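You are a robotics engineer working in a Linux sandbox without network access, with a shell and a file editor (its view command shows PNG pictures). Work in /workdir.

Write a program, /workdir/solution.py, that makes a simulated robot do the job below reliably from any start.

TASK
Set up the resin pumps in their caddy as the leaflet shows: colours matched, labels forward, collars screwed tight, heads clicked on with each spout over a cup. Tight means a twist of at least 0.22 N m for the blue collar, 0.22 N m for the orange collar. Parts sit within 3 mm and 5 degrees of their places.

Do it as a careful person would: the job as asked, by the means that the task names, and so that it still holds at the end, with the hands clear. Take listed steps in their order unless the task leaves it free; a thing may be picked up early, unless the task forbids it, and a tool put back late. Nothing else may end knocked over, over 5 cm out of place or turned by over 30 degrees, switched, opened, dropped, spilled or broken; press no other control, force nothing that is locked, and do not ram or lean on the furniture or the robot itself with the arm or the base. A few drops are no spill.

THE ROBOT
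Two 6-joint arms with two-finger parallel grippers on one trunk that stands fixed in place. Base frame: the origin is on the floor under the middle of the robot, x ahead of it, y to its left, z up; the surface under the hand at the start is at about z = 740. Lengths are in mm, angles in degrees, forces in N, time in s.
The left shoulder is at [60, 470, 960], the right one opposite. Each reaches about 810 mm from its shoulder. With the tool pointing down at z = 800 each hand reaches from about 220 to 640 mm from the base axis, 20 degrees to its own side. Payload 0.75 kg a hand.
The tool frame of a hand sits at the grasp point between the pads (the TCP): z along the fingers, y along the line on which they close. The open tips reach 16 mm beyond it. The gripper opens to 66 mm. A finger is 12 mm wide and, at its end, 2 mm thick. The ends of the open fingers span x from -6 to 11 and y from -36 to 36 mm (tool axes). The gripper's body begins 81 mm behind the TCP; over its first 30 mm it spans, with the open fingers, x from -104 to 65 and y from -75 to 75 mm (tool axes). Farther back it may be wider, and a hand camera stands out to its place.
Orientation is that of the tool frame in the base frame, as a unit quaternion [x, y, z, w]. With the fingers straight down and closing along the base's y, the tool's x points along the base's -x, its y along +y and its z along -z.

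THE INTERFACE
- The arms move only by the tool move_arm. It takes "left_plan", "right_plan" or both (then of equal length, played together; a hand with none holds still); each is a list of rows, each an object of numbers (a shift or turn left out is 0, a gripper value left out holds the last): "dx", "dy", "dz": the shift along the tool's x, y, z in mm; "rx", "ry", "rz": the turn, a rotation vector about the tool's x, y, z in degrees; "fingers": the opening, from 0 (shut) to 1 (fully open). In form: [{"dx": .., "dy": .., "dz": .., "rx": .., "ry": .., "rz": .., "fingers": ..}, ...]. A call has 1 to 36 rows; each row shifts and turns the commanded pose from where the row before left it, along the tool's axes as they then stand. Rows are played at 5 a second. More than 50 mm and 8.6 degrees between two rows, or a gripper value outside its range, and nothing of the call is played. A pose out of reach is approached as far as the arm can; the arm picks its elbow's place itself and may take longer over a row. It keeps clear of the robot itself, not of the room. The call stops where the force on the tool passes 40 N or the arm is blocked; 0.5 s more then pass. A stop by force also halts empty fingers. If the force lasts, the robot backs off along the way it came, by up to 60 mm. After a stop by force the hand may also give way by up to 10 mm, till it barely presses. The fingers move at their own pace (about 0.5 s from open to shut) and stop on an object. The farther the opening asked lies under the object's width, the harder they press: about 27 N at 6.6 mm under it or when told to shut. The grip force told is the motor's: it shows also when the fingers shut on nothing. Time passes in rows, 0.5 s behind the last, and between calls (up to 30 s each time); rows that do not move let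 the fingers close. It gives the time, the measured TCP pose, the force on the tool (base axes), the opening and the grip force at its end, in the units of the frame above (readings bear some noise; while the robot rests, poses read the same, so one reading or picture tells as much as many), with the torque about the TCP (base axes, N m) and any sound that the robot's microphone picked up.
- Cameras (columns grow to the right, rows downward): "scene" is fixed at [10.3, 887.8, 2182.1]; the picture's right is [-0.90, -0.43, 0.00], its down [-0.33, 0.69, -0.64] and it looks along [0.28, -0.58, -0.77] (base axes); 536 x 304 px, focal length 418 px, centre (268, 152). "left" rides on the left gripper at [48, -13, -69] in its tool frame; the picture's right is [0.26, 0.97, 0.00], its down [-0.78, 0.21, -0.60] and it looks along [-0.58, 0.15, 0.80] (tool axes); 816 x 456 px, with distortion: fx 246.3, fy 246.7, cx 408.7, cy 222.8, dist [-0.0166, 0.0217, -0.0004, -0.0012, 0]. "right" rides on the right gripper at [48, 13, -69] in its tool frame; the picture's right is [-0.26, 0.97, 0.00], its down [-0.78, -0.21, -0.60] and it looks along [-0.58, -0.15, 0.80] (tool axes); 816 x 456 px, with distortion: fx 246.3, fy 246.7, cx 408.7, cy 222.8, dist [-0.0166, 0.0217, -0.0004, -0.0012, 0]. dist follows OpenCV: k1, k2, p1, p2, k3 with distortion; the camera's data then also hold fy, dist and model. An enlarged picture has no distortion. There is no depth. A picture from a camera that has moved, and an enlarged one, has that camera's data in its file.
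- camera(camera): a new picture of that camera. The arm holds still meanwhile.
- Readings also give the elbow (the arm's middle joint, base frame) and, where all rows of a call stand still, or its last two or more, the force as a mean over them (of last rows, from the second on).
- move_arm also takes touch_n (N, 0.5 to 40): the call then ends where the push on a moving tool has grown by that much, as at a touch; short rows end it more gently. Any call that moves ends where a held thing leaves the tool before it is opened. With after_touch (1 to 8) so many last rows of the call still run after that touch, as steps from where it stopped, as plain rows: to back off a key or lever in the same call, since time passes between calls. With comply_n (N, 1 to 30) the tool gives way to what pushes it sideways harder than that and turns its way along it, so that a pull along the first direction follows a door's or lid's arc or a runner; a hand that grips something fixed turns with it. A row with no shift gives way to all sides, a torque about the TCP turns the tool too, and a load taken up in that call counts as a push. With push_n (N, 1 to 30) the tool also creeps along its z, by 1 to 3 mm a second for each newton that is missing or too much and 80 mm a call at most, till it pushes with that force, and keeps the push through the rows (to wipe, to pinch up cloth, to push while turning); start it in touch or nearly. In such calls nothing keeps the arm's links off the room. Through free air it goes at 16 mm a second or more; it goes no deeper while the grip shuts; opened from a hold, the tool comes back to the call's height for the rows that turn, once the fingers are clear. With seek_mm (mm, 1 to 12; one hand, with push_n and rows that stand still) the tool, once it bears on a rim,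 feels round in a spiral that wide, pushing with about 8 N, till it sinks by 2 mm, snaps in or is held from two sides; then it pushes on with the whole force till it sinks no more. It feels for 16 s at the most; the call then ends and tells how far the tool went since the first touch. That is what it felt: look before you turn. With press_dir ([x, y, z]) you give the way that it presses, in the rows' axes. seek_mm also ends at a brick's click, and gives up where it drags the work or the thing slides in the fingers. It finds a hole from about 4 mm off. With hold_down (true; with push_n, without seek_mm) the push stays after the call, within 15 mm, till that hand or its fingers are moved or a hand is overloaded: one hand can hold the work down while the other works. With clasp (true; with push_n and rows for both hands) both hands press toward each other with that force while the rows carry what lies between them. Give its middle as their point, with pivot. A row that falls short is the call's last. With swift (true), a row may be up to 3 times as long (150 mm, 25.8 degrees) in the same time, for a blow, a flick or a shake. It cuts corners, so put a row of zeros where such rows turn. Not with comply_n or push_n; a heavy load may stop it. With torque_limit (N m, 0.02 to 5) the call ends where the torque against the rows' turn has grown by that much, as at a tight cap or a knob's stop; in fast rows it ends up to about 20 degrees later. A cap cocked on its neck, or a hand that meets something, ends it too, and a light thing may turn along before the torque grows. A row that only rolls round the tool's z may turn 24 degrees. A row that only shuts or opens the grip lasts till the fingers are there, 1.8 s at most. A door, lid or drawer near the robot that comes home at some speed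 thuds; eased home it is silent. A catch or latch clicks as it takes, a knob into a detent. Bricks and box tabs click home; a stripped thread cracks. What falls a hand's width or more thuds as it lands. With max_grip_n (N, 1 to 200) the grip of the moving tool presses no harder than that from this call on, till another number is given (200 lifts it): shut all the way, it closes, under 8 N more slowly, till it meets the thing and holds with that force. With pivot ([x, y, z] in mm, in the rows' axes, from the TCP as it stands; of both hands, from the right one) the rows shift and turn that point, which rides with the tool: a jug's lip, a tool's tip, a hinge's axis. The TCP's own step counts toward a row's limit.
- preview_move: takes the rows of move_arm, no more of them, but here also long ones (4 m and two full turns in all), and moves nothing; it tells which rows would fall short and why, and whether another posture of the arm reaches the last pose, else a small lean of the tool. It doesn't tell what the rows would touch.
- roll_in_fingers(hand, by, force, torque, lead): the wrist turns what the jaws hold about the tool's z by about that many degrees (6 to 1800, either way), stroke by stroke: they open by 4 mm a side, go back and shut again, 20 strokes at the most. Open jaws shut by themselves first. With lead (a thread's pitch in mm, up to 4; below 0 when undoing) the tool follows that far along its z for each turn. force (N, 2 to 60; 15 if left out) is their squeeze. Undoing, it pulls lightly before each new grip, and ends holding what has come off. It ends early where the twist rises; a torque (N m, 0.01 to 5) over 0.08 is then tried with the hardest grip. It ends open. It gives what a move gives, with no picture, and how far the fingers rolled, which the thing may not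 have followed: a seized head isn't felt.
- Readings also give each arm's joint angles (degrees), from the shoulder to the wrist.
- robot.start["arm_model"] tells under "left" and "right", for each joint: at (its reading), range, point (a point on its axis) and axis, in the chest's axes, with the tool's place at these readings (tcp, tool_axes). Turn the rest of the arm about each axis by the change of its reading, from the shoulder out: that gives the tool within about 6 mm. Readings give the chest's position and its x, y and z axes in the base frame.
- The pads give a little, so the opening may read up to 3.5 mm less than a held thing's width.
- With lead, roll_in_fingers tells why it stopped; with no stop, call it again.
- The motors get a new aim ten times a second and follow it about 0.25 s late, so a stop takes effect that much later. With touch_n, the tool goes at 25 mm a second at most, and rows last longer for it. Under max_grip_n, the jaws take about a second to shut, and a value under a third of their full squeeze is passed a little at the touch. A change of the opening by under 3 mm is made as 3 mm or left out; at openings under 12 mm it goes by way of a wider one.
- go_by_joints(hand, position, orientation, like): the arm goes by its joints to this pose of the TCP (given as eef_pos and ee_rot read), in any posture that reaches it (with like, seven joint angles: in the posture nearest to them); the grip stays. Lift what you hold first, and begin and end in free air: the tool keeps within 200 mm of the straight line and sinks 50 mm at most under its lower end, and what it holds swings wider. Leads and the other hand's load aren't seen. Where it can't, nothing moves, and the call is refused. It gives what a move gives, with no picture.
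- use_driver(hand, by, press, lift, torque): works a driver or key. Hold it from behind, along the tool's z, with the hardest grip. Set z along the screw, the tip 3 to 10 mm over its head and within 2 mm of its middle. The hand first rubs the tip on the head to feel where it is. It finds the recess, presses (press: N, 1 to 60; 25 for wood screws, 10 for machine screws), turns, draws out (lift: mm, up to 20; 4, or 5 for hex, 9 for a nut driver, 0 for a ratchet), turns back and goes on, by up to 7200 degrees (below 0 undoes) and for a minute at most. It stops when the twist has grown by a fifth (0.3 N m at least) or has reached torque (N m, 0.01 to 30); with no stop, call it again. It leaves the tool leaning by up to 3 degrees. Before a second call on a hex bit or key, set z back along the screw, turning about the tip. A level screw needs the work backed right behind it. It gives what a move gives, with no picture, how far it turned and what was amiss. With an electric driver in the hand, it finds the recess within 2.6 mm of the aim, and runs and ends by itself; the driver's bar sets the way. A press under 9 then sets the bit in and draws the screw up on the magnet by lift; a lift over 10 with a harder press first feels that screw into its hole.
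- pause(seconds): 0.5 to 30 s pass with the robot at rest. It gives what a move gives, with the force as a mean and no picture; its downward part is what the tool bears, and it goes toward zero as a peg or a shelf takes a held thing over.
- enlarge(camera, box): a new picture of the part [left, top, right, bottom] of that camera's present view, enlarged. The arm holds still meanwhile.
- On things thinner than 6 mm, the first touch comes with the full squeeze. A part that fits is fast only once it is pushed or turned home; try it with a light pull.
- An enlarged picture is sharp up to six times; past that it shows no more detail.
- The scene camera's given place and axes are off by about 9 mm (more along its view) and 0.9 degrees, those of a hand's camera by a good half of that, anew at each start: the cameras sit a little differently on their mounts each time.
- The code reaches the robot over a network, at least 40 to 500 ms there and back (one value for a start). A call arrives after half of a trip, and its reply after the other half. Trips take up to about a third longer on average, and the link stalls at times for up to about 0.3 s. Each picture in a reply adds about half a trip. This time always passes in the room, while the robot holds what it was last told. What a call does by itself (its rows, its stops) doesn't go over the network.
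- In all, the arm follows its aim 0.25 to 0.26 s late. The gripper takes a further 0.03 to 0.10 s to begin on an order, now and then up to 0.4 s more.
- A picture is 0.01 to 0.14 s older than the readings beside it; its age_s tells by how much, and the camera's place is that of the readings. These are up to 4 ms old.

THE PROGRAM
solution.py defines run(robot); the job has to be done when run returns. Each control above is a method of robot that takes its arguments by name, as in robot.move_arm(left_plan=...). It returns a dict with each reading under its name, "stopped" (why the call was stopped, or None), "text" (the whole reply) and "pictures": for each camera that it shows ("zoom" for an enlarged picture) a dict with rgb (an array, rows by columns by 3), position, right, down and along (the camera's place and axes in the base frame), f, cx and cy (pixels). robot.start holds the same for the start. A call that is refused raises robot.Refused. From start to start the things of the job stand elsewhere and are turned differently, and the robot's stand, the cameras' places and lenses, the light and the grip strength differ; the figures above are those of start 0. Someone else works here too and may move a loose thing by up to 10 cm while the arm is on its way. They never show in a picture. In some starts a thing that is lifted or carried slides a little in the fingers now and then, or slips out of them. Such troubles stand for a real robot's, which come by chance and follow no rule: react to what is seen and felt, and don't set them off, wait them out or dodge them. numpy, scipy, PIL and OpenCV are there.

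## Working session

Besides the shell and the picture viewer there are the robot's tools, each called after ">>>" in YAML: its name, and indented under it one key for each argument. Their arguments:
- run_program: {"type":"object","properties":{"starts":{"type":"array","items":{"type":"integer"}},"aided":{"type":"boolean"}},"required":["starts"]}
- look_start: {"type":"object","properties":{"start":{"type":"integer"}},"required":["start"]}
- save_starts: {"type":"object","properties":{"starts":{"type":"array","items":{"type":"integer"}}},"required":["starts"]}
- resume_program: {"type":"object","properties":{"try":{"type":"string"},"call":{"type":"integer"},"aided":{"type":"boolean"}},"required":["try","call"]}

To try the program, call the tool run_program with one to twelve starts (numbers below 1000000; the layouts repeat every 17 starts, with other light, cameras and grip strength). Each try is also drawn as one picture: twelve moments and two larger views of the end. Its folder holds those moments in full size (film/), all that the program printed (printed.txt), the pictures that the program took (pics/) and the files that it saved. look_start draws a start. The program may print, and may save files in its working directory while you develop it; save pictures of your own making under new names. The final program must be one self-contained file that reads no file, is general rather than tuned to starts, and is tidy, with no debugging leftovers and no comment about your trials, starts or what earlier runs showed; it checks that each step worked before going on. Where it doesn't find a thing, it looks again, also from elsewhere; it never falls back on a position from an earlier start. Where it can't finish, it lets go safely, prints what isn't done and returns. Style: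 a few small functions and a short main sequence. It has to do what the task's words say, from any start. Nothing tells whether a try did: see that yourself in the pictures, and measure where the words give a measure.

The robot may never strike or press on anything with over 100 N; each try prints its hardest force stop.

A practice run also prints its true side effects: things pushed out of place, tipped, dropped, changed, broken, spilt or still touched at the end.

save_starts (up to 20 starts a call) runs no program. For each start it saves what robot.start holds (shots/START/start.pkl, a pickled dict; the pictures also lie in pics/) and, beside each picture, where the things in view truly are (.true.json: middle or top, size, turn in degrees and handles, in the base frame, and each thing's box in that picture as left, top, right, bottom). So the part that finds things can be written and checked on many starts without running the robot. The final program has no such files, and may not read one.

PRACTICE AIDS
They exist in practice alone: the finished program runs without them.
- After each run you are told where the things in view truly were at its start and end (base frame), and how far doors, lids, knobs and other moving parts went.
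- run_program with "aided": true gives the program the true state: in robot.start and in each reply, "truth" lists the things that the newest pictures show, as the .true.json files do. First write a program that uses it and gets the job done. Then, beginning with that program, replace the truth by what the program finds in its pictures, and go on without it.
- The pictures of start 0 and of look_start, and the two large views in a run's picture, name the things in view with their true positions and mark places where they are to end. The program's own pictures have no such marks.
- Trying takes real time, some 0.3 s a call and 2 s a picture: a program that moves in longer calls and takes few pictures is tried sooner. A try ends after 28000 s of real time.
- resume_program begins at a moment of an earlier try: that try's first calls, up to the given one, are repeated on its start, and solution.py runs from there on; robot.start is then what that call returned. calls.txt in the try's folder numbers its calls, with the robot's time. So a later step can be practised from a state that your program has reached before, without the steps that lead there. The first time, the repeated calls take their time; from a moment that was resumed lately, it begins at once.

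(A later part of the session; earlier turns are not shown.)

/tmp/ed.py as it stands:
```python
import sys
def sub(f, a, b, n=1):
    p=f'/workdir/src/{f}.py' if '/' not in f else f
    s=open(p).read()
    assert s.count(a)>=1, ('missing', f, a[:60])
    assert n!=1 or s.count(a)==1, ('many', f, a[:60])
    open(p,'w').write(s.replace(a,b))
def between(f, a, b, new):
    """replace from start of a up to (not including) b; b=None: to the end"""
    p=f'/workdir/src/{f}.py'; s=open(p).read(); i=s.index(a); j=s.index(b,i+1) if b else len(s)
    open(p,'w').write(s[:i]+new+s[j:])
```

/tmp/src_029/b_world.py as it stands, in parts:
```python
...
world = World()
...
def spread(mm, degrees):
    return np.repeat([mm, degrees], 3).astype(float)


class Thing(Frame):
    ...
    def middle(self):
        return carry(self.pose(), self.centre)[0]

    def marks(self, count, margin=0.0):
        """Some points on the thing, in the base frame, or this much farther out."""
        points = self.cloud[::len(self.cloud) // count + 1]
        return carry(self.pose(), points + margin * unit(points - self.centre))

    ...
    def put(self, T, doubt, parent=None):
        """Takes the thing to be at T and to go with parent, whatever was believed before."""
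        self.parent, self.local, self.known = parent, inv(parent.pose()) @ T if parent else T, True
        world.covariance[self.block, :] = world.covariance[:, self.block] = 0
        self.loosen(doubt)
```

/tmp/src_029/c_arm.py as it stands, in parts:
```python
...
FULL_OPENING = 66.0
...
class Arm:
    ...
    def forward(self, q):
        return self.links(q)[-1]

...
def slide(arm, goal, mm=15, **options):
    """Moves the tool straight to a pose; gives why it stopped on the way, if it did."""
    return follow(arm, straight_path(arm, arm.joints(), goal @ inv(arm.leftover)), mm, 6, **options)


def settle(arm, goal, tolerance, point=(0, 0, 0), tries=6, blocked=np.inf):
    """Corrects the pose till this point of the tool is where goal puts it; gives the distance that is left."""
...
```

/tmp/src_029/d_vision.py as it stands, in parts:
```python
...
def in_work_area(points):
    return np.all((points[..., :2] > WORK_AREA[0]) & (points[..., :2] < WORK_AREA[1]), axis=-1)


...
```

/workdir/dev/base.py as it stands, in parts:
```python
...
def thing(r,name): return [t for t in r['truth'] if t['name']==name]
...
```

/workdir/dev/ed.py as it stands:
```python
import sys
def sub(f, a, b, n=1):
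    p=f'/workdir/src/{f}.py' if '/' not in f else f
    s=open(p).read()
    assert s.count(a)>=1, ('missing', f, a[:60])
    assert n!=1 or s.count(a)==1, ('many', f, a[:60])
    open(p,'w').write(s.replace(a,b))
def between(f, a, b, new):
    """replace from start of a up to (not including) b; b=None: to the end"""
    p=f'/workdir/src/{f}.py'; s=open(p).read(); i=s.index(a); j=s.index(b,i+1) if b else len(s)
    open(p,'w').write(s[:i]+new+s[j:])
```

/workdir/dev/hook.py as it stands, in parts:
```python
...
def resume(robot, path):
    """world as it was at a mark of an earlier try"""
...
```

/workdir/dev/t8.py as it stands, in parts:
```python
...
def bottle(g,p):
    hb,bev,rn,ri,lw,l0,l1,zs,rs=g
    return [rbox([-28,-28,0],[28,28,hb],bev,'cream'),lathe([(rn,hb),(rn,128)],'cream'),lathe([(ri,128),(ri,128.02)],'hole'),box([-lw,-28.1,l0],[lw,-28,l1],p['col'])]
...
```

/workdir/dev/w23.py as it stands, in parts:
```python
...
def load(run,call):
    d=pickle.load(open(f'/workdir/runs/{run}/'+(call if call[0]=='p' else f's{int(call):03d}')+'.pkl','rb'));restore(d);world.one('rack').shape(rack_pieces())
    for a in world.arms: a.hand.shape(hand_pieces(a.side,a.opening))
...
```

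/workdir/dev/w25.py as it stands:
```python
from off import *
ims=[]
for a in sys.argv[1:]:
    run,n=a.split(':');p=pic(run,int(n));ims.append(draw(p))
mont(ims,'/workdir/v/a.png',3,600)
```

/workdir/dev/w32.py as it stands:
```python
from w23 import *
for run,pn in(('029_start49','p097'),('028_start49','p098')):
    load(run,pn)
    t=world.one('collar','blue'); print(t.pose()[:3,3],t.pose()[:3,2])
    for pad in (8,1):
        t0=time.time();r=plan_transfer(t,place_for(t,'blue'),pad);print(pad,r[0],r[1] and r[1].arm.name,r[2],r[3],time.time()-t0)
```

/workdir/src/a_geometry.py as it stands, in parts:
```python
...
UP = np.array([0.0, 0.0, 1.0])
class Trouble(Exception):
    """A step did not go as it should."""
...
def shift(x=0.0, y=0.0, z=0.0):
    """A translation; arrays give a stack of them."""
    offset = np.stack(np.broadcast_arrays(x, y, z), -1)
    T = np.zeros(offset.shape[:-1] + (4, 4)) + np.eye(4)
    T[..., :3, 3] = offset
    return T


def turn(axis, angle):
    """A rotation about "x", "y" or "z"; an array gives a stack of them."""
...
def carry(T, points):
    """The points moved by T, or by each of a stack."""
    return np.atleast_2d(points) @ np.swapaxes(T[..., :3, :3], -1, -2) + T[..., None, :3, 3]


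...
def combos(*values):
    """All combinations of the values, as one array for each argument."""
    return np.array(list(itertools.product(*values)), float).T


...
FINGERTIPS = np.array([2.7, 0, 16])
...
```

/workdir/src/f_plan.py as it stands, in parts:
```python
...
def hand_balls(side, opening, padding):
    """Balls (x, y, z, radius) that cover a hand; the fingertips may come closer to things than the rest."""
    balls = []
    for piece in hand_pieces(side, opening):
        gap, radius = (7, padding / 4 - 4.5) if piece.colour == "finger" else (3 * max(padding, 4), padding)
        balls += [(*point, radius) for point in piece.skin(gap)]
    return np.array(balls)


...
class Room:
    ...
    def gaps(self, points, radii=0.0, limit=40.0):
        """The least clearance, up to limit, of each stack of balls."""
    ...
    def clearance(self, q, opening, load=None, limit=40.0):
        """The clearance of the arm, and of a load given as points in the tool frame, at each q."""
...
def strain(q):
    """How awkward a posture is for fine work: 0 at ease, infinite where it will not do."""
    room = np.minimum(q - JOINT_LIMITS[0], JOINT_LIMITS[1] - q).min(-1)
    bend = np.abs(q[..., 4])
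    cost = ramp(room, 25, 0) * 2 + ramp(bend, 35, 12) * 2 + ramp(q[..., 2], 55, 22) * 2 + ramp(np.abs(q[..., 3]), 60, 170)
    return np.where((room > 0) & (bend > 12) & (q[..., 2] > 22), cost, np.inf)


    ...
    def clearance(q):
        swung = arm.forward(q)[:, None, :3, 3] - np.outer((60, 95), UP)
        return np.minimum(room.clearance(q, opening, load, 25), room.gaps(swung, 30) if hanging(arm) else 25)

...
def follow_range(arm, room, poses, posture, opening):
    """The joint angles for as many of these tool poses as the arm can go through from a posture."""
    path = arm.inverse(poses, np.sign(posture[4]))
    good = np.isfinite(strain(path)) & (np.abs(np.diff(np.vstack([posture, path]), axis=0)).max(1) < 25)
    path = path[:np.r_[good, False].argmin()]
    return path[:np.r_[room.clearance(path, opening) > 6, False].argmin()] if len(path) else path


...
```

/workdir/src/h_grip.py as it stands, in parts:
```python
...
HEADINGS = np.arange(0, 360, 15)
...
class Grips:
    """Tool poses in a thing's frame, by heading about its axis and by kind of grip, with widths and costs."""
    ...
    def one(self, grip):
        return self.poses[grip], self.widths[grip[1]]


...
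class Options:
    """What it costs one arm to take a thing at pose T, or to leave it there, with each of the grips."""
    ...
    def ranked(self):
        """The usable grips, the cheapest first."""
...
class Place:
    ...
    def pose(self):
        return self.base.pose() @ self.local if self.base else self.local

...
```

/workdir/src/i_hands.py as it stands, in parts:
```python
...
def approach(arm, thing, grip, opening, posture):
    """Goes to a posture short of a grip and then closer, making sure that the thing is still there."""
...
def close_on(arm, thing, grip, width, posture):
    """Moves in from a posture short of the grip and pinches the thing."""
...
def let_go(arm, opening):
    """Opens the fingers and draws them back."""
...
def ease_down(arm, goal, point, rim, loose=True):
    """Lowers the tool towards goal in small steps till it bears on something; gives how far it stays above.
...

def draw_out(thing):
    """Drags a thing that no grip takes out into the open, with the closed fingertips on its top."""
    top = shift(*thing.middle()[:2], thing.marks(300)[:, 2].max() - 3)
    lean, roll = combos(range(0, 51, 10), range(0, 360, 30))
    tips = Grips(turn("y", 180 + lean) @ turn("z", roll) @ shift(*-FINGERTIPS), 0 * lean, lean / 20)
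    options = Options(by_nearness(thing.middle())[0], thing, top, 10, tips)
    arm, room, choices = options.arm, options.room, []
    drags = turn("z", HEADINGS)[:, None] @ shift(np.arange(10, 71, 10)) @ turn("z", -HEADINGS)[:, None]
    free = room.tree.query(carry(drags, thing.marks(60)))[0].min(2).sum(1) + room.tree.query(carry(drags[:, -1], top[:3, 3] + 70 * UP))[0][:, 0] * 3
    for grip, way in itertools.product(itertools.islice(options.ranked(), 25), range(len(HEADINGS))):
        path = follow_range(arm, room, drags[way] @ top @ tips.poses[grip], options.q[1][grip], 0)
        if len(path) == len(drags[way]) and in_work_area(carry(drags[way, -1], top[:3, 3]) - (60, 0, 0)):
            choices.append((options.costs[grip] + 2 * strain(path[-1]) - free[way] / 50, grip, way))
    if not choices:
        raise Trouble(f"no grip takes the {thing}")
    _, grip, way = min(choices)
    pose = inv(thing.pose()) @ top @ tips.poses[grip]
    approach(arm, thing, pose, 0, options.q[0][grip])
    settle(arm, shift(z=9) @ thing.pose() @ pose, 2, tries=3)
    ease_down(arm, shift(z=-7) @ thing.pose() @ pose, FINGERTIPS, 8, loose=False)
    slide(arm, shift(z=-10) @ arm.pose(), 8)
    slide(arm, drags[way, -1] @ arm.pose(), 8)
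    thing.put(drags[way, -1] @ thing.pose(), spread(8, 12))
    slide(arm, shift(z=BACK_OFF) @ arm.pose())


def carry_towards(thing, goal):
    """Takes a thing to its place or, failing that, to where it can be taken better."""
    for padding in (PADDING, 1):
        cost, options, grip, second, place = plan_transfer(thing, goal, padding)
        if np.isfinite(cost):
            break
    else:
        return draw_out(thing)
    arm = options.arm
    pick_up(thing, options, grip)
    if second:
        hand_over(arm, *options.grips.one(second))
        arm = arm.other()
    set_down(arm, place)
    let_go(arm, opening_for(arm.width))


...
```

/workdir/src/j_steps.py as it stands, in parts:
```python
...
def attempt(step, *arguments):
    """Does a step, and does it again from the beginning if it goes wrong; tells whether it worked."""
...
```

```bash
cd /workdir/dev; sed -i 's/for padding in (PADDING, 1):/for padding in (PADDING, -1):/' ../src/i_hands.py; cat mkres; cat m_head.py; sed -i 's/for pad in (8,1)/for pad in (-1,)/' w32.py; python3 w32.py; grep -n "^294\|^295\|^296\|^297" ../runs/029_start49/calls.txt | cut -c1-120; grep -c preview ../runs/029_start49/calls.txt
```

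```text
#!/bin/bash
# mkres RUN CALL|pNNN main.py : dev build that resumes from the mark at that call (or the state at a picture)
cd /workdir; python3 - "$@" <<'P'
import sys,base64,zlib,pickle
run,call,main=sys.argv[1:4]
d=pickle.load(open(f'runs/{run}/'+(call if call[0]=='p' else f's{int(call):03d}')+'.pkl','rb'));d.pop('jpg',0)
b=base64.b64encode(zlib.compress(pickle.dumps(d))).decode()
open('/tmp/res_main.py','w').write(f'\nimport base64, zlib\nSTATE = zlib.decompress(base64.b64decode("{b}"))\n'+open(main).read())
P
./build.sh dev /tmp/res_main.py

def run(robot):
    resume(robot, STATE)
    attempt(tighten, world.one("collar", "blue"))
    head = world.one("head", "blue")
    attempt(install, head, "blue")
    locate(head, 2); sits(head, place_for(head, "blue")); log(DEV["truth"]["blue pump head"])
    grips = Grips((shift(z=25) @ turn("y", 180) @ shift(-2.7, 0, -16))[None], [-8])
    arm = world.arms[1]; options = Options(arm, head, head.pose(), 0, grips)
    grip = next(options.ranked()); go(arm, options.q[0][grip], 12)
    goal = head.pose() @ grips.poses[grip]
    settle(arm, goal @ shift(z=-20), 2); recognise(arm, head); goal = head.pose() @ grips.poses[grip]
    settle(arm, goal @ shift(z=-6), 2)
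    ease_down(arm, goal, (2.7, 0, 16), 0)
    for force in (6, 10, 15, 20, 25, 30, 35):
        press(arm, (2.7, 0, 16), force)
        photograph(arm, head.marks(50, 10)); log(force, DEV["truth"]["blue pump head"], DEV["truth"]["blue pump"])
    slide(arm, arm.pose() @ shift(z=-30)); locate(head, 2); sits(head, place_for(head, "blue")); log(DEV["truth"]["blue pump head"])
[ 636.5 -231.1  745.5] [0.1 0.2 1. ]
-1 inf None None None 6.331004858016968
[ 637.5 -231.   745.6] [0.1 0.2 1. ]
-1 5.691024817980706 right (np.int64(11), np.int64(71)) None 5.126512765884399
294:294 498.0 s move_arm
295:295 498.2 s enlarge
296:296 502.0 s move_arm
297:297 502.1 s enlarge
1
```

```bash
cd /workdir/dev; cat > m_col.py <<'EOF'

def run(robot):
    resume(robot, STATE)
    attempt(install, world.one("collar", "blue"), "blue")
EOF
./mkres 029_start49 p097 dev/m_col.py; grep -n preview ../runs/029_start49/calls.txt; grep -n preview ../runs/029_start49/log.txt
```

```text
2503 solution.py
167:167 304.7 s preview_move
343:[166 t304]     preview every row is in reach
```

>>> resume_program:
  try: "029_start49"
  call: 297
  aided: true

```text
start 49: the program ran to its end; ended at 686 s after 97 calls; force stops 0; side effects: none; picture: runs/030_start49/film.png
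truly, at the start (base frame, mm): pump caddy middle [517.0, -94.0, 760.0], turned -91.0 degrees; square resin bottle middle [668.0, 106.0, 791.0], turned -91.0 degrees; blue pump middle [603.0, -383.0, 830.0], turned -90.0 degrees; dosing cup middle [484.0, 243.0, 769.0], turned -18.0 degrees; square hardener bottle middle [614.0, 188.0, 812.0], turned -86.0 degrees; orange pump middle [602.0, -303.0, 830.0], turned -90.0 degrees; dosing cup middle [531.0, 63.0, 769.0], turned -89.0 degrees; blue collar middle [635.0, -234.0, 753.0], turned -159.0 degrees; blue pump head middle [357.0, -311.0, 752.0], turned 144.0 degrees; orange collar middle [592.0, -436.0, 757.0], turned 109.0 degrees; orange pump head middle [505.0, -456.0, 752.0], turned 31.0 degrees; pump board middle [528.0, -343.0, 806.0], turned -90.0 degrees; bottle board middle [505.0, 146.0, 744.0], turned -88.0 degrees
truly, at the end (base frame, mm): pump caddy middle [323.0, -92.0, 760.0], turned 174.0 degrees; square resin bottle middle [375.0, -126.0, 820.0], turned 174.0 degrees; blue pump middle [376.0, -126.0, 842.0], turned -34.0 degrees; dosing cup middle [483.0, 244.0, 769.0], turned -19.0 degrees; square hardener bottle middle [266.0, -114.0, 820.0], turned 174.0 degrees; orange pump middle [266.0, -115.0, 842.0], turned -67.0 degrees; dosing cup middle [528.0, 64.0, 769.0], turned -89.0 degrees; blue collar middle [375.0, -126.0, 889.0], turned -92.0 degrees; blue pump head middle [357.0, -311.0, 752.0], turned 144.0 degrees; orange collar middle [593.0, -437.0, 757.0], turned 110.0 degrees; orange pump head middle [505.0, -456.0, 752.0], turned 31.0 degrees; pump board middle [527.0, -345.0, 806.0], turned -89.0 degrees; bottle board middle [503.0, 146.0, 744.0], turned -89.0 degrees; leaflet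 middle [791.0, 21.0, 873.0], turned -91.0 degrees
```

```bash
cd /workdir; W=150 dev/lg 030_start49 0 97 | grep -v "fine\|PIC\|^\[[0-9]*\] $" | grep -E "SITS|plan|draw|ease|refit|right [0-9]" | head -70
```

```text
[1] right 3 [583.5, -212.3, 869.7] F [5.4, 3.3, -3.5] w 65.7 
[2] SITS blue collar [279.8 -134.5 15.8 0. ]
[2] >> plan_transfer blue collar 8
[2] << plan none
[2] >> plan_transfer blue collar -1
[2] << plan none
[2] >> draw_out blue collar
[3] right 13 [593.6, -213.6, 810.4] F [-7.0, -5.7, 2.3] w 0.0 
[4] right 3 [593.9, -212.8, 806.3] F [-7.5, -5.8, 2.6] w 0.0 
[6] right 5 [610.8, -218.1, 792.9] F [-7.9, -5.0, 4.3] w 0.0 
[8] right 4 [629.0, -224.5, 786.5] F [-8.2, -5.0, 3.7] w 0.0 
[9] right 3 [627.1, -224.0, 784.2] F [0.2, -0.7, 2.6] w 0.0 
[10] right 3 [626.3, -223.5, 780.3] F [-1.2, -0.9, 3.1] w 0.0 
[11] right 3 [626.8, -223.0, 780.2] F [-1.4, -1.4, 6.1] w 0.0 
[12] right 3 [627.7, -220.4, 778.0] F [-1.2, -0.6, 4.9] w 0.0 
[13] right 3 [628.2, -219.9, 777.6] F [-3.5, -3.8, 7.8] w 0.0 
[14] right 3 [628.6, -219.6, 777.4] F [-5.8, -3.5, 10.2] w 0.0 
[15] right 4 [628.7, -219.5, 777.6] F [-1.2, -1.1, 4.9] w 0.0 
[15] << ease_down 8.1
[16] right 4 [632.5, -217.2, 775.8] F [-8.2, -5.3, 9.4] w 0.0 
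[17] right 11 [611.0, -151.1, 768.0] F [-8.5, -8.3, 4.4] w 0.0 
[18] right 6 [610.0, -152.6, 811.5] F [9.4, 7.3, -5.8] w 0.0 
[19] right 27 [584.9, -178.4, 828.0] F [-9.2, -5.7, 1.8] w 66.0 
[20] << refit 0
[22] SITS blue collar [293.2 -121.9 90. 0. ]
[22] >> plan_transfer blue collar 8
[22] << plan none
[22] >> plan_transfer blue collar -1
[22] << plan none
[22] >> draw_out blue collar
[23] right 26 [618.9, -190.7, 824.2] F [-8.2, -6.3, 2.1] w 0.0 
[25] right 5 [633.0, -190.4, 807.4] F [-9.6, -7.0, 2.9] w 0.0 
[27] right 4 [631.6, -191.2, 804.9] F [12.3, 7.8, -3.9] w 0.0 
[28] right 5 [646.0, -195.5, 797.8] F [-10.6, -7.3, 3.7] w 0.0 
[29] right 3 [647.2, -194.2, 797.0] F [-5.2, -2.9, 3.5] w 0.0 
[30] right 3 [644.8, -196.1, 791.6] F [-9.3, -5.5, 2.8] w 0.0 
[31] right 3 [646.8, -194.9, 792.9] F [-4.6, -2.9, 3.3] w 0.0 
[32] right 3 [647.7, -194.4, 793.1] F [-1.8, -0.6, 3.6] w 0.0 
[33] right 3 [647.7, -194.4, 790.9] F [0.8, 0.2, 2.6] w 0.0 
[34] right 3 [648.2, -194.3, 790.4] F [-0.9, -0.2, 4.9] w 0.0 
[35] right 4 [648.5, -193.8, 790.8] F [2.6, 2.4, 1.1] w 0.0 
[35] << ease_down 9.8
[36] right 4 [650.8, -192.9, 790.3] F [-5.0, -2.4, 7.7] w 0.0 
[37] right 13 [599.1, -146.2, 782.6] F [8.6, 6.7, -3.8] w 0.0 
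[38] right 5 [597.1, -148.5, 823.7] F [9.2, 8.1, -5.2] w 0.0 
[39] right 11 [570.8, -151.0, 832.6] F [0.9, -0.2, -5.2] w 66.0 
[40] << refit 0
[42] SITS blue collar [271.2 -122.7 178.8 -0. ]
[42] >> plan_transfer blue collar 8
[42] << plan none
[42] >> plan_transfer blue collar -1
[42] << plan 12.4 right w35.7 h180 lean150 at[5. -0. 1.3] w35.7 h90 lean40 at[-0. -3.2 13.8] [378.4 -122.5 880.4] cpu 5.3
[43] right 7 [615.8, -177.3, 795.5] F [-11.8, -7.3, 1.7] w 56.1 
[45] right 4 [626.3, -176.6, 777.1] F [-5.1, -2.8, 2.0] w 56.1 
[47] right 5 [636.3, -180.2, 757.3] F [-11.6, -7.6, 3.0] w 56.1 
[48] right 3 [639.2, -177.4, 758.9] F [-12.2, -7.4, 3.0] w 56.1 
[49] right 3 [638.9, -180.0, 758.8] F [-3.1, -1.1, 2.3] w 56.1 
[50] right 3 [636.9, -178.8, 757.5] F [-2.7, -1.1, 1.4] w 56.1 
[51] right 2 {'max_grip_n': 200} [637.7, -179.3, 757.8] F [3.3, 2.5, 2.2] w 34.7 
[52] right 9 [634.9, -180.8, 795.3] F [12.8, 8.4, -4.7] w 34.7 
[53] >> hand_over right 35.7
[54] right 22 [371.7, 18.2, 1004.7] F [7.3, 10.3, 0.7] w 34.7 
[62] >> let_go right 54.7
[63] right 2 [371.0, 17.3, 1005.5] F [-0.2, 0.0, 0.5] w 54.9 
[64] right 6 [368.3, -9.3, 1041.0] F [5.7, 8.7, 0.8] w 54.9 
[66] right 16 [261.6, -482.1, 998.0] F [6.0, 0.3, 0.9] w 54.9 
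[69] right 18 [395.6, -210.2, 929.2] F [-5.9, -2.7, 1.4] w 65.7 
[71] SITS vague blue collar [-0.2 0.3 0. ]
[91] << ease_down -0.3
[92] right 18 [261.9, -486.3, 998.5] F [4.7, 1.6, 2.2] w 65.7 
```

```bash
cd /workdir/dev; cat > w32.py <<'EOF'
from w23 import *
for run,pn in(('029_start49','p097'),('028_start49','p098')):
    load(run,pn)
    t=world.one('collar','blue'); print(t.pose()[:3,3],t.pose()[:3,2])
    for pad in (-1,-3,-5,-8):
        o=Options(world.arms[1],t,t.pose(),40,padding=pad);print(pad,[(tuple(map(int,g)),round(o.costs[g],1)) for g in o.ranked()][:8])
    o=Options(world.arms[1],t,t.pose(),40,padding=0)
    for g in ((11,71),(23,41)):
        back,at,up=o.q[:,g[0],g[1]];qs=np.array([back,(back+at)/2,at,(at+up)/2,up]);print(g,o.room.clearance(qs,55.7))
        for q in qs:
            b=hand_balls(-1,56,0);P=carry(o.arm.forward(q),b[:,:3]);each=o.room.gaps(P[:,None],b[:,3:]);k=each.argmin();print('   ',b[k],carry(inv(world.one('rack').pose()),P[k]))
EOF
python3 w32.py
```

```text
[ 636.5 -231.1  745.5] [0.1 0.2 1. ]
-1 []
-3 [((11, 71), np.float64(4.8))]
-5 [((11, 71), np.float64(4.0)), ((11, 70), np.float64(4.7)), ((11, 68), np.float64(5.6))]
-8 [((11, 71), np.float64(3.8)), ((11, 70), np.float64(4.3)), ((11, 68), np.float64(4.3)), ((11, 67), np.float64(5.1)), ((23, 41), np.float64(5.2)), ((23, 44), np.float64(5.4))]
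(11, 71) [24.  14.6  3.1  2.8  5.2]
    [ 28.  56. -45.   0.] [[-97.8  47.7 115.6]]
    [ 15.3  46.4 -22.    0. ] [[-89.6  71.3  74.4]]
    [ 26.  75. -73.   0.] [[-73.7  51.9 108.2]]
    [ 26.  75. -73.   0.] [[-73.8  52.2 128.2]]
    [ 28.  56. -45.   0.] [[-80.2  76.8 126.2]]
(23, 41) [24.1 14.7  2.7  5.4  5.2]
    [-16.  -46.4 -22.    0. ] [[-97.8  56.8  89.5]]
    [-16.  -46.4 -22.    0. ] [[-89.5  71.8  74.9]]
    [ 7.7 27.9 16.  -4.5] [[-134.1  114.8   -1.5]]
    [-16.  -46.4 -22.    0. ] [[-80.4  86.3  80.1]]
    [-16.  -46.4 -22.    0. ] [[-80.2  86.  100. ]]
[ 637.5 -231.   745.6] [0.1 0.2 1. ]
-1 [((11, 71), np.float64(4.5))]
-3 [((11, 71), np.float64(4.4)), ((11, 70), np.float64(5.0))]
-5 [((11, 71), np.float64(4.2)), ((11, 70), np.float64(4.8)), ((23, 41), np.float64(5.8))]
-8 [((11, 71), np.float64(3.9)), ((11, 70), np.float64(4.4)), ((23, 41), np.float64(5.5)), ((12, 65), np.float64(6.3))]
(11, 71) [28.8 17.6  6.7  7.9  7.4]
    [ 15.3  46.4 -22.    0. ] [[-101.8   53.    88. ]]
    [ 15.3  46.4 -22.    0. ] [[-92.3  67.6  73.8]]
    [ -2.3 -27.9  16.   -4.5] [[-132.4  119.9    2.5]]
    [ 15.3  46.4 -22.    0. ] [[-82.   81.8  79.6]]
    [ 15.3  46.4 -22.    0. ] [[-81.8  81.5  99.5]]
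(23, 41) [28.7 17.1  2.8  7.6  7.2]
    [-16.  -46.4 -22.    0. ] [[-101.8   53.5   88.5]]
    [ 7.7 27.9 16.  -4.5] [[-143.2  102.3   12.9]]
    [ 7.7 27.9 16.  -4.5] [[-132.7  116.2   -1.4]]
    [-16.  -46.4 -22.    0. ] [[-82.   82.3  80.1]]
    [-16.  -46.4 -22.    0. ] [[-81.8  82.  100. ]]
```

```bash
cd /workdir; sed -i 's/for padding in (PADDING, -1):/for padding in (PADDING, 0, -4):/' src/i_hands.py; sed -i 's|(7, padding / 4 - 4.5) if piece.colour|(7, max(padding, 0) / 4 - 4.5) if piece.colour|' src/f_plan.py; grep -l "draw_out.*bottle" runs/02*/log.txt; grep -n -B6 "draw_out.*bottle" runs/02[67]_start12/log.txt | cut -c1-150 | head -20; ls runs | tr '\n' ' ' | tail -c 900
```

```text
runs/026_start12/log.txt
275-[135 t254]     move_arm right 10 {} [599.6, -84.5, 873.4] F [-7.1, -6.1, 1.0] w 66.0  
276-[136 t254] PIC 53 right f 505
277-[136 t254]   fused blue bottle q 0.90 seen 1.00 chi 8 err [ 3.3 12.1 -2.4] tilt 89/90 yaw 88/90
278-[136 t254] SITS blue bottle [236.4   8.5  89.   89.8]
279-[136 t254] >> plan_transfer blue bottle 
280-[136 t254] << plan none
281:[136 t254] >> draw_out blue bottle
--
318-[154 t286]   fused blue bottle q 0.91 seen 0.84 chi 0 err [ 3.1 12.2 -3.1] tilt 89/90 yaw 119/69
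319-[155 t286] PIC 58 right f 490
320-[155 t286]   fused blue bottle q 0.88 seen 0.85 chi 1 err [ 2.9 12.1 -2.8] tilt 89/90 yaw 118/69
321-[155 t286] SITS blue bottle [236.2   8.   89.  119.7]
322-[155 t286] >> plan_transfer blue bottle 
323-[155 t286] << plan none
324:[155 t286] >> draw_out blue bottle
--
363-[174 t320]   fused blue bottle q 0.92 seen 0.85 chi 0 err [ 3.1 11.9 -2.8] tilt 89/90 yaw 102/69
364-[175 t320] PIC 63 right f 516
365-[175 t320]   fused blue bottle q 0.90 seen 0.86 chi 1 err [ 2.9 11.9 -2.5] tilt 89/90 yaw 106/69
366-[175 t320] SITS blue bottle [236.    8.5  89.1 108. ]
8 011_start29 011_start30 011_start31 011_start32 011_start33 012_start17 012_start18 012_start19 012_start22 012_start28 012_start32 013_start1 013_start11 013_start2 014_start3 014_start4 015_start4 016_start0 016_start11 016_start2 017_start0 017_start11 017_start2 017_start7 018_start11 019_start11 020_start11 021_start11 022_start11 023_start11 024_start11 025_start0 025_start1 025_start2 025_start3 025_start4 025_start5 025_start6 025_start8 026_start10 026_start12 026_start13 026_start15 026_start16 026_start2 026_start4 026_start5 026_start6 026_start7 026_start8 026_start9 027_start0 028_start34 028_start35 028_start37 028_start38 028_start39 028_start40 028_start43 028_start45 028_start46 028_start48 028_start49 028_start50 029_start34 029_start36 029_start37 029_start38 029_start39 029_start41 029_start42 029_start43 029_start44 029_start48 029_start49 029_start50 030_start49 
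```

```bash
cd /workdir/dev; cat > m_bot.py <<'EOF'

def run(robot):
    resume(robot, STATE)
    attempt(fit_bottles)
EOF
./mkres 026_start12 p053 dev/m_bot.py; grep -c preview ../runs/026_start12/calls.txt
```

```text
2503 solution.py
0
```

>>> resume_program:
  try: "026_start12"
  call: 136
  aided: true

```text
start 12: the program ran to its end; ended at 1143 s after 477 calls; force stops 0; side effects: none; picture: runs/031_start12/film.png
truly, at the start (base frame, mm): pump caddy middle [535.0, -36.0, 760.0], turned -26.0 degrees; square resin bottle middle [582.0, 136.0, 812.0], turned -72.0 degrees; blue pump middle [616.0, -315.0, 830.0], turned -90.0 degrees; dosing cup middle [378.0, 155.0, 756.0], turned 98.0 degrees; square hardener bottle middle [642.0, 384.0, 768.0], turned -25.0 degrees; orange pump middle [616.0, -235.0, 830.0], turned -90.0 degrees; dosing cup middle [500.0, 252.0, 769.0], turned 73.0 degrees; blue collar middle [551.0, -210.0, 757.0], turned -90.0 degrees; blue pump head middle [512.0, -260.0, 771.0], turned 90.0 degrees; orange collar middle [460.0, -204.0, 757.0], turned -122.0 degrees; orange pump head middle [525.0, -361.0, 753.0], turned 148.0 degrees; bottle board middle [518.0, 200.0, 744.0], turned -90.0 degrees; pump board middle [541.0, -275.0, 806.0], turned -90.0 degrees
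truly, at the end (base frame, mm): pump caddy middle [336.0, -83.0, 760.0], turned 177.0 degrees; square resin bottle middle [645.0, -41.0, 768.0], turned 69.0 degrees; blue pump middle [615.0, -324.0, 830.0], turned -86.0 degrees; dosing cup middle [378.0, 155.0, 756.0], turned 98.0 degrees; square hardener bottle middle [280.0, -108.0, 820.0], turned 177.0 degrees; orange pump middle [610.0, -245.0, 830.0], turned -87.0 degrees; dosing cup middle [500.0, 252.0, 769.0], turned 73.0 degrees; blue collar middle [544.0, -223.0, 757.0], turned -86.0 degrees; blue pump head middle [508.0, -275.0, 771.0], turned 93.0 degrees; orange collar middle [453.0, -222.0, 757.0], turned -118.0 degrees; orange pump head middle [527.0, -376.0, 753.0], turned 151.0 degrees; leaflet middle [809.0, -8.0, 873.0], turned -85.0 degrees; bottle board middle [518.0, 200.0, 744.0], turned -90.0 degrees; pump board middle [538.0, -289.0, 806.0], turned -87.0 degrees
the blue bottle does not get to its place
the blue bottle does not get to its place
the blue bottle does not get to its place
the blue bottle does not get to its place
```

```bash
cd /workdir; W=150 dev/lg 031_start12 0 48 | grep -v "fine\|PIC\|^\[[0-9]*\] $" | grep -E "SITS|plan|draw|ease|refit|(right|left) [0-9]" | head -60; cd dev; python3 w25.py 031_start12:1 031_start12:2 031_start12:3 031_start12:4 031_start12:5 031_start12:6;  python3 w7.py 031_start12 p002 bottle 0 | cut -c1-150 | head -24
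```

```text
[1] right 19 [255.6, -489.9, 1000.1] F [4.4, 1.4, 1.0] w 66.0 
[2] left 12 [603.4, 421.6, 889.0] F [-10.1, 0.1, 0.8] w 65.7 
[3] << refit 1
[3] SITS orange bottle [549.7 11. 90.1 -11. ]
[3] >> plan_transfer orange bottle 8
[3] << plan 8.6 left w56.0 h180 lean-120 at[0. 0. 55.] w27.4 h45 lean-70 at[0. 0. 119.] [284. -102.5 756. ] cpu 2.3
[4] left 28 [627.2, 360.7, 801.2] F [-12.7, 5.1, 1.2] w 65.7 
[6] left 5 [628.9, 365.7, 783.7] F [-3.3, 0.6, 2.1] w 65.7 
[8] left 5 [636.1, 376.4, 762.6] F [-13.5, 3.9, 3.4] w 65.7 
[9] left 4 [634.1, 378.8, 762.5] F [16.1, -5.0, -4.4] w 65.7 
[10] left 2 {'max_grip_n': 200} [633.6, 379.2, 762.5] F [7.3, -2.8, -0.4] w 55.7 
[11] left 7 [629.9, 379.0, 798.5] F [1.1, -0.1, -9.0] w 55.7 
[12] >> hand_over left 27.4
[13] left 36 [309.0, -34.0, 1054.5] F [8.6, -7.8, -8.0] w 55.7 
[14] left 6 [307.0, -42.7, 1091.1] F [8.9, -9.1, -8.2] w 55.7 
[16] right 16 [309.8, -99.6, 1154.2] F [-3.3, -2.9, -0.9] w 47.0 
[17] right 5 [293.2, -105.7, 1147.4] F [7.8, 3.3, 1.4] w 47.0 
[19] right 5 [288.6, -84.4, 1141.4] F [-4.8, -3.5, -1.1] w 47.0 
[21] right 5 [282.9, -60.4, 1140.7] F [-6.3, -5.3, -1.3] w 47.0 
[22] right 2 {'max_grip_n': 200} [282.7, -60.2, 1140.9] F [-4.4, -4.7, -1.0] w 24.5 
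[22] >> let_go left 66.0
[23] left 2 [306.7, -41.0, 1099.1] F [5.4, -4.9, -3.9] w 65.7 
[24] left 6 [325.5, -4.9, 1084.3] F [8.5, -7.4, -2.9] w 65.7 
[26] left 19 [274.1, 467.2, 999.5] F [6.6, -1.0, 2.4] w 65.7 
[27] right 11 [273.5, -110.5, 925.1] F [-8.1, -4.2, -0.5] w 24.5 
[29] left 18 [321.7, -32.8, 819.9] F [-4.6, 5.3, 4.1] w 65.7 
[31] SITS vague orange bottle [0. 0.3 0. ]
[32] right 4 [273.7, -113.0, 919.5] F [7.5, 4.8, -3.1] w 24.5 
[33] right 3 [274.9, -112.4, 921.8] F [-2.2, 0.7, -3.5] w 24.5 
[36] right 5 [274.1, -112.4, 911.2] F [1.2, 1.0, 0.4] w 24.5 
[37] right 3 [274.3, -112.5, 908.4] F [0.5, 0.6, -0.5] w 24.5 
[40] right 3 [274.3, -112.6, 905.1] F [-0.2, -0.6, -0.7] w 24.5 
[41] right 3 [274.3, -112.5, 901.7] F [-0.8, 0.1, -0.2] w 24.5 
[42] right 3 [275.4, -111.7, 899.3] F [-0.2, 0.7, -0.7] w 24.5 
[43] right 3 [274.8, -111.7, 899.4] F [-0.3, -0.4, 0.2] w 24.5 
[44] right 3 [274.6, -112.2, 897.0] F [-1.5, -0.9, 0.2] w 24.5 
[45] right 3 [275.1, -112.2, 894.1] F [-2.0, -2.4, 0.2] w 24.5 
[46] right 3 [275.0, -112.3, 891.8] F [0.3, -0.1, 0.7] w 24.5 
[47] right 3 [274.7, -112.2, 888.3] F [-0.9, -0.3, 0.7] w 24.5 
[48] right 3 [274.7, -112.1, 885.7] F [1.3, 1.2, -0.5] w 24.5 
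[630.9 -89.4 763. ] [0.3 0.9 0. ] in rack [[-233.7  108.3   24.7]] rack [ 549. -265.  740.] -88.75935132592969
left reachable 0 clear 0
right reachable 0 clear 0
```

View /workdir/v/a.png

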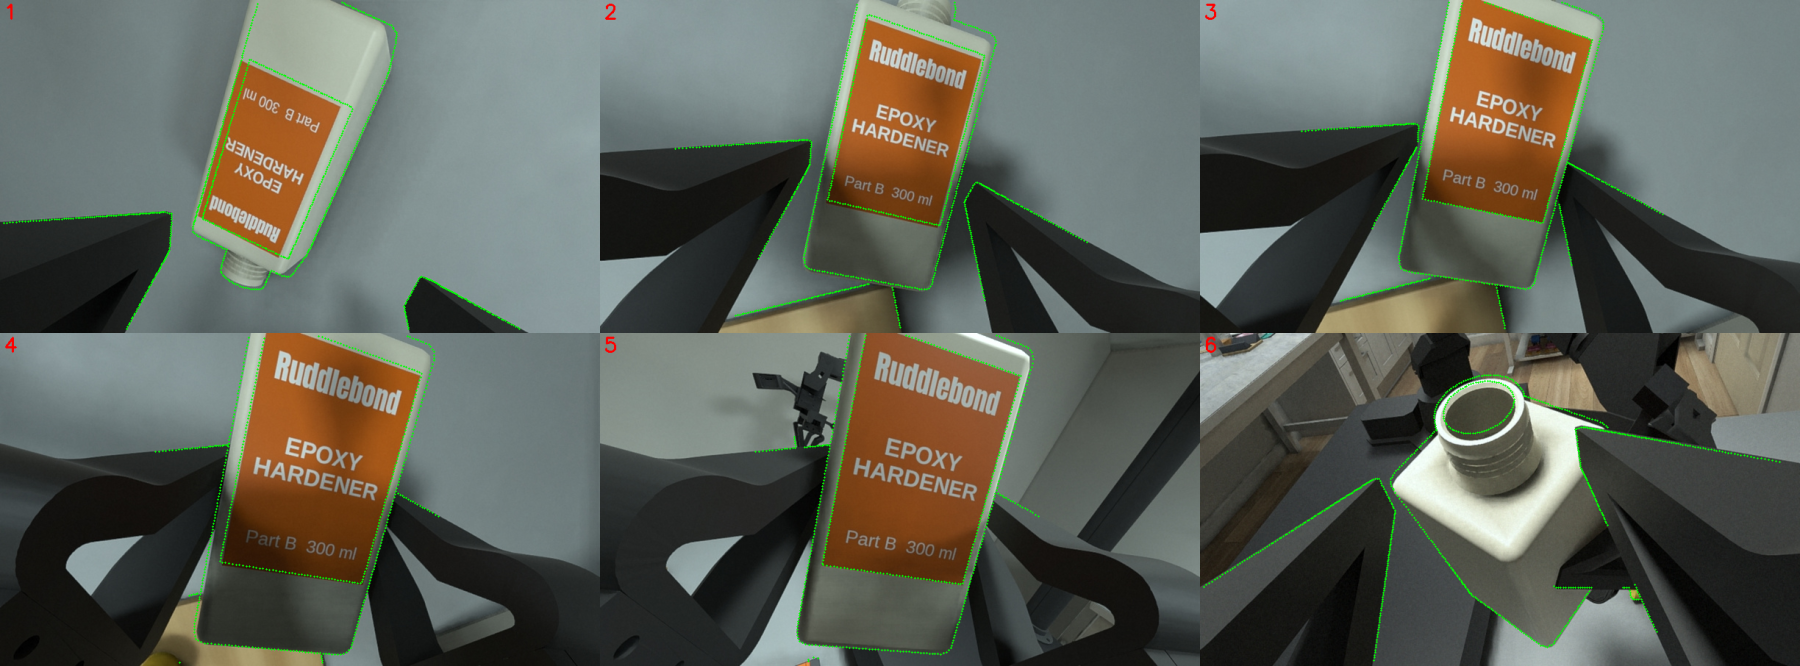

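```bash
cd /workdir; W=150 dev/lg 031_start12 55 105 | grep -v "fine\|^\[[0-9]*\] $" | grep -E "SITS|plan|draw|ease|refit|PIC|bottle q|(right|left) [0-9]" | head -48; cd dev; python3 w25.py $(grep -E "^\[(5[5-9]|6[0-9]|7[0-9]) .*PIC" ../runs/031_start12/log.txt | awk '{print "031_start12:"$4}' | tail -3)
```

```text
[55] left 18 [276.1, 469.5, 997.4] F [5.6, -0.4, 2.2] w 65.7 
[55] >> let_go right 44.5
[56] right 2 [274.6, -111.2, 875.5] F [-4.9, -3.4, 1.3] w 44.4 
[57] right 6 [302.1, -141.8, 892.1] F [-1.3, -0.4, -5.3] w 44.4 
[58] right 8 [332.7, -160.4, 930.0] F [0.4, 0.4, -3.3] w 66.0 
[59] PIC 16 right f 645
[59] orange bottle q 0.94 seen 0.79 chi 0 [4. 6.1 -0.2] tilt 0/0 yaw -92/177
[59] SITS orange bottle [0.9 -0.2 0.3 -0.2]
[60] right 15 [595.7, -85.5, 870.8] F [-12.3, -9.3, -0.3] w 66.0 
[61] PIC 17 right f 490
[61] blue bottle q 0.76 seen 1.00 chi 6 [3. 12.2 -2.6] tilt 89/90 yaw 98/90
[61] SITS blue bottle [236.5 8.3 89. 100.1]
[61] >> plan_transfer blue bottle 8
[61] << plan none
[61] >> plan_transfer blue bottle 0
[61] << plan none
[61] >> plan_transfer blue bottle -4
[61] << plan none
[61] >> draw_out blue bottle
[62] right 27 [612.4, -62.1, 827.9] F [-9.7, -8.6, 3.2] w 0.0 
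[63] PIC 18 right f 533
[63] blue bottle q 0.89 seen 0.70 chi 14 [2.4 12. -1.8] tilt 90/90 yaw 32/90
[64] right 4 [625.5, -56.5, 817.0] F [-11.1, -10.1, 2.8] w 0.0 
[65] PIC 19 right f 485
[65] blue bottle q 0.84 seen 0.62 chi 1 [2.3 11.9 -1.7] tilt 90/90 yaw 30/90
[66] right 5 [639.2, -43.2, 810.1] F [-12.8, -10.9, 3.8] w 0.0 
[67] right 3 [641.8, -45.0, 810.6] F [-13.5, -11.0, 2.2] w 0.0 
[68] right 3 [642.0, -45.0, 807.1] F [-11.6, -10.7, 3.7] w 0.0 
[69] right 3 [642.1, -44.3, 807.4] F [-9.4, -8.4, 4.4] w 0.0 
[70] right 3 [642.7, -43.2, 807.3] F [-6.6, -5.5, 4.4] w 0.0 
[71] right 3 [643.3, -42.9, 807.1] F [-2.6, -3.1, 4.9] w 0.0 
[72] right 3 [644.1, -42.4, 807.1] F [-7.9, -7.1, 7.6] w 0.0 
[73] right 3 [644.5, -42.0, 807.1] F [-4.0, -3.1, 7.1] w 0.0 
[74] right 3 [645.4, -41.1, 807.0] F [-9.0, -8.0, 8.9] w 0.0 
[75] right 6 [646.5, -42.5, 807.2] F [8.2, 6.0, -0.2] w 0.0 
[75] << ease_down 13.9
[76] right 4 [647.1, -41.8, 807.0] F [-5.9, -5.1, 5.7] w 0.0 
[77] right 12 [582.1, -25.1, 804.7] F [7.7, 9.2, -6.8] w 0.0 
[78] right 5 [579.7, -25.6, 846.2] F [8.9, 8.5, -5.8] w 0.0 
[79] right 22 [538.6, -76.9, 878.9] F [3.6, 2.6, -4.2] w 65.9 
[80] PIC 20 right f 490
[80] << refit 0
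[81] PIC 21 right f 283
[81] blue bottle q 0.94 seen 0.87 chi 0 [3. 11.7 -3. ] tilt 89/90 yaw -84/69
[82] PIC 22 right f 500
[82] blue bottle q 0.90 seen 0.89 chi 2 [2.6 11.6 -2.3] tilt 90/90 yaw -136/69
[82] SITS blue bottle [235. 9.2 89.6 45.1]
[82] >> plan_transfer blue bottle 8
```

View /workdir/v/a.png

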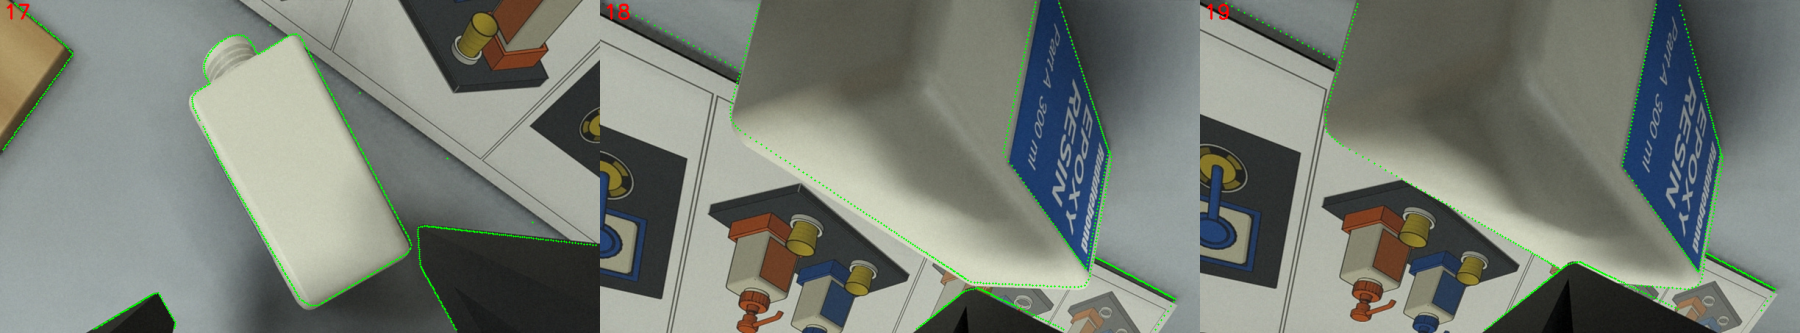

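```bash
cd /workdir/dev; python3 - <<'EOF'
from ed import *
between('i_hands','def draw_out','def carry_towards','''def plan_drag(thing, frame, grips):
    """The options, grip and shift that best drag a thing into the open; the grips are given in a frame on it."""
    drags = turn("z", HEADINGS)[:, None] @ shift(np.arange(10, 71, 10)) @ turn("z", -HEADINGS)[:, None]
    ends, choices = carry(drags[:, -1], thing.middle())[:, 0], []
    for arm in world.arms:
        options = Options(arm, thing, frame, 10, grips)
        distances = options.room.tree.query
        free = distances(carry(drags, thing.marks(60)))[0].min(2).sum(1) + 3 * distances(ends + 80 * UP)[0]
        for grip, way in itertools.product(itertools.islice(options.ranked(), 25), np.flatnonzero(in_work_area(ends - (60, 0, 0)))):
            pose, width = grips.one(grip)
            path = follow_range(arm, options.room, drags[way] @ frame @ pose, options.q[1][grip], width)
            if len(path) == len(drags[way]):
                choices.append((options.costs[grip] + 2 * strain(path[-1]) - free[way] / 50, options, grip, drags[way, -1]))
    if not choices:
        raise Trouble(f"no grip takes the {thing}")
    return min(choices, key=lambda choice: choice[0])[1:]


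def pinch_foot(bottle):
    """Takes a lying bottle by its foot; gives the arm, the opening that frees it, and the shift to be made."""
    lean = np.arange(-90, 91, 10)
    grips = Grips(shift(z=14) @ turn("y", lean), 0 * lean + 56, 0.0, (0, 90, 180, 270))
    options, grip, drag = plan_drag(bottle, bottle.pose(), grips)
    close_on(options.arm, bottle, *grips.one(grip), options.q[0][grip])
    return options.arm, FULL_OPENING, drag


def bear_on_top(thing):
    """Sets the closed fingertips on a thing; gives the arm, its opening, and the shift to be made."""
    top = shift(*thing.middle()[:2], thing.marks(300)[:, 2].max() - 3)
    lean, roll = combos(range(0, 51, 10), range(0, 360, 30))
    tips = Grips(turn("y", 180 + lean) @ turn("z", roll) @ shift(*-FINGERTIPS), 0 * lean, lean / 20)
    options, grip, drag = plan_drag(thing, top, tips)
    arm, pose = options.arm, inv(thing.pose()) @ top @ tips.poses[grip]
    approach(arm, thing, pose, 0, options.q[0][grip])
    settle(arm, shift(z=9) @ thing.pose() @ pose, 2, tries=3)
    ease_down(arm, shift(z=-7) @ thing.pose() @ pose, FINGERTIPS, 8, loose=False)
    slide(arm, shift(z=-10) @ arm.pose(), 8)
    return arm, 0, drag


def draw_out(thing):
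    """Drags a thing that no grip lifts out into the open."""
    arm, opening, drag = (pinch_foot if thing.kind == "bottle" else bear_on_top)(thing)
    slide(arm, drag @ arm.pose(), 8)
    thing.put(drag @ thing.pose(), spread(8, 12))
    let_go(arm, opening)


''')
EOF
./mkres 026_start12 p053 dev/m_bot.py
```

```text
2526 solution.py
```

>>> resume_program:
  try: "026_start12"
  call: 136
  aided: true

```text
start 12: the program ran to its end; ended at 392 s after 75 calls; force stops 0; side effects: none; picture: runs/032_start12/film.png
truly, at the start (base frame, mm): pump caddy middle [535.0, -36.0, 760.0], turned -26.0 degrees; square resin bottle middle [582.0, 136.0, 812.0], turned -72.0 degrees; blue pump middle [616.0, -315.0, 830.0], turned -90.0 degrees; dosing cup middle [378.0, 155.0, 756.0], turned 98.0 degrees; square hardener bottle middle [642.0, 384.0, 768.0], turned -25.0 degrees; orange pump middle [616.0, -235.0, 830.0], turned -90.0 degrees; dosing cup middle [500.0, 252.0, 769.0], turned 73.0 degrees; blue collar middle [551.0, -210.0, 757.0], turned -90.0 degrees; blue pump head middle [512.0, -260.0, 771.0], turned 90.0 degrees; orange collar middle [460.0, -204.0, 757.0], turned -122.0 degrees; orange pump head middle [525.0, -361.0, 753.0], turned 148.0 degrees; bottle board middle [518.0, 200.0, 744.0], turned -90.0 degrees; pump board middle [541.0, -275.0, 806.0], turned -90.0 degrees
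truly, at the end (base frame, mm): pump caddy middle [336.0, -83.0, 760.0], turned 177.0 degrees; square resin bottle middle [648.0, -42.0, 768.0], turned 90.0 degrees; blue pump middle [615.0, -324.0, 830.0], turned -86.0 degrees; dosing cup middle [378.0, 155.0, 756.0], turned 98.0 degrees; square hardener bottle middle [280.0, -108.0, 820.0], turned 177.0 degrees; dosing cup middle [500.0, 252.0, 769.0], turned 73.0 degrees; blue collar middle [544.0, -223.0, 757.0], turned -86.0 degrees; blue pump head middle [508.0, -275.0, 771.0], turned 93.0 degrees; orange collar middle [453.0, -222.0, 757.0], turned -118.0 degrees; orange pump head middle [527.0, -376.0, 753.0], turned 151.0 degrees; pump board middle [538.0, -289.0, 806.0], turned -87.0 degrees; leaflet middle [809.0, -8.0, 873.0], turned -85.0 degrees; bottle board middle [518.0, 200.0, 744.0], turned -90.0 degrees
no grip takes the blue bottle
no grip takes the blue bottle
no grip takes the blue bottle
no grip takes the blue bottle
```

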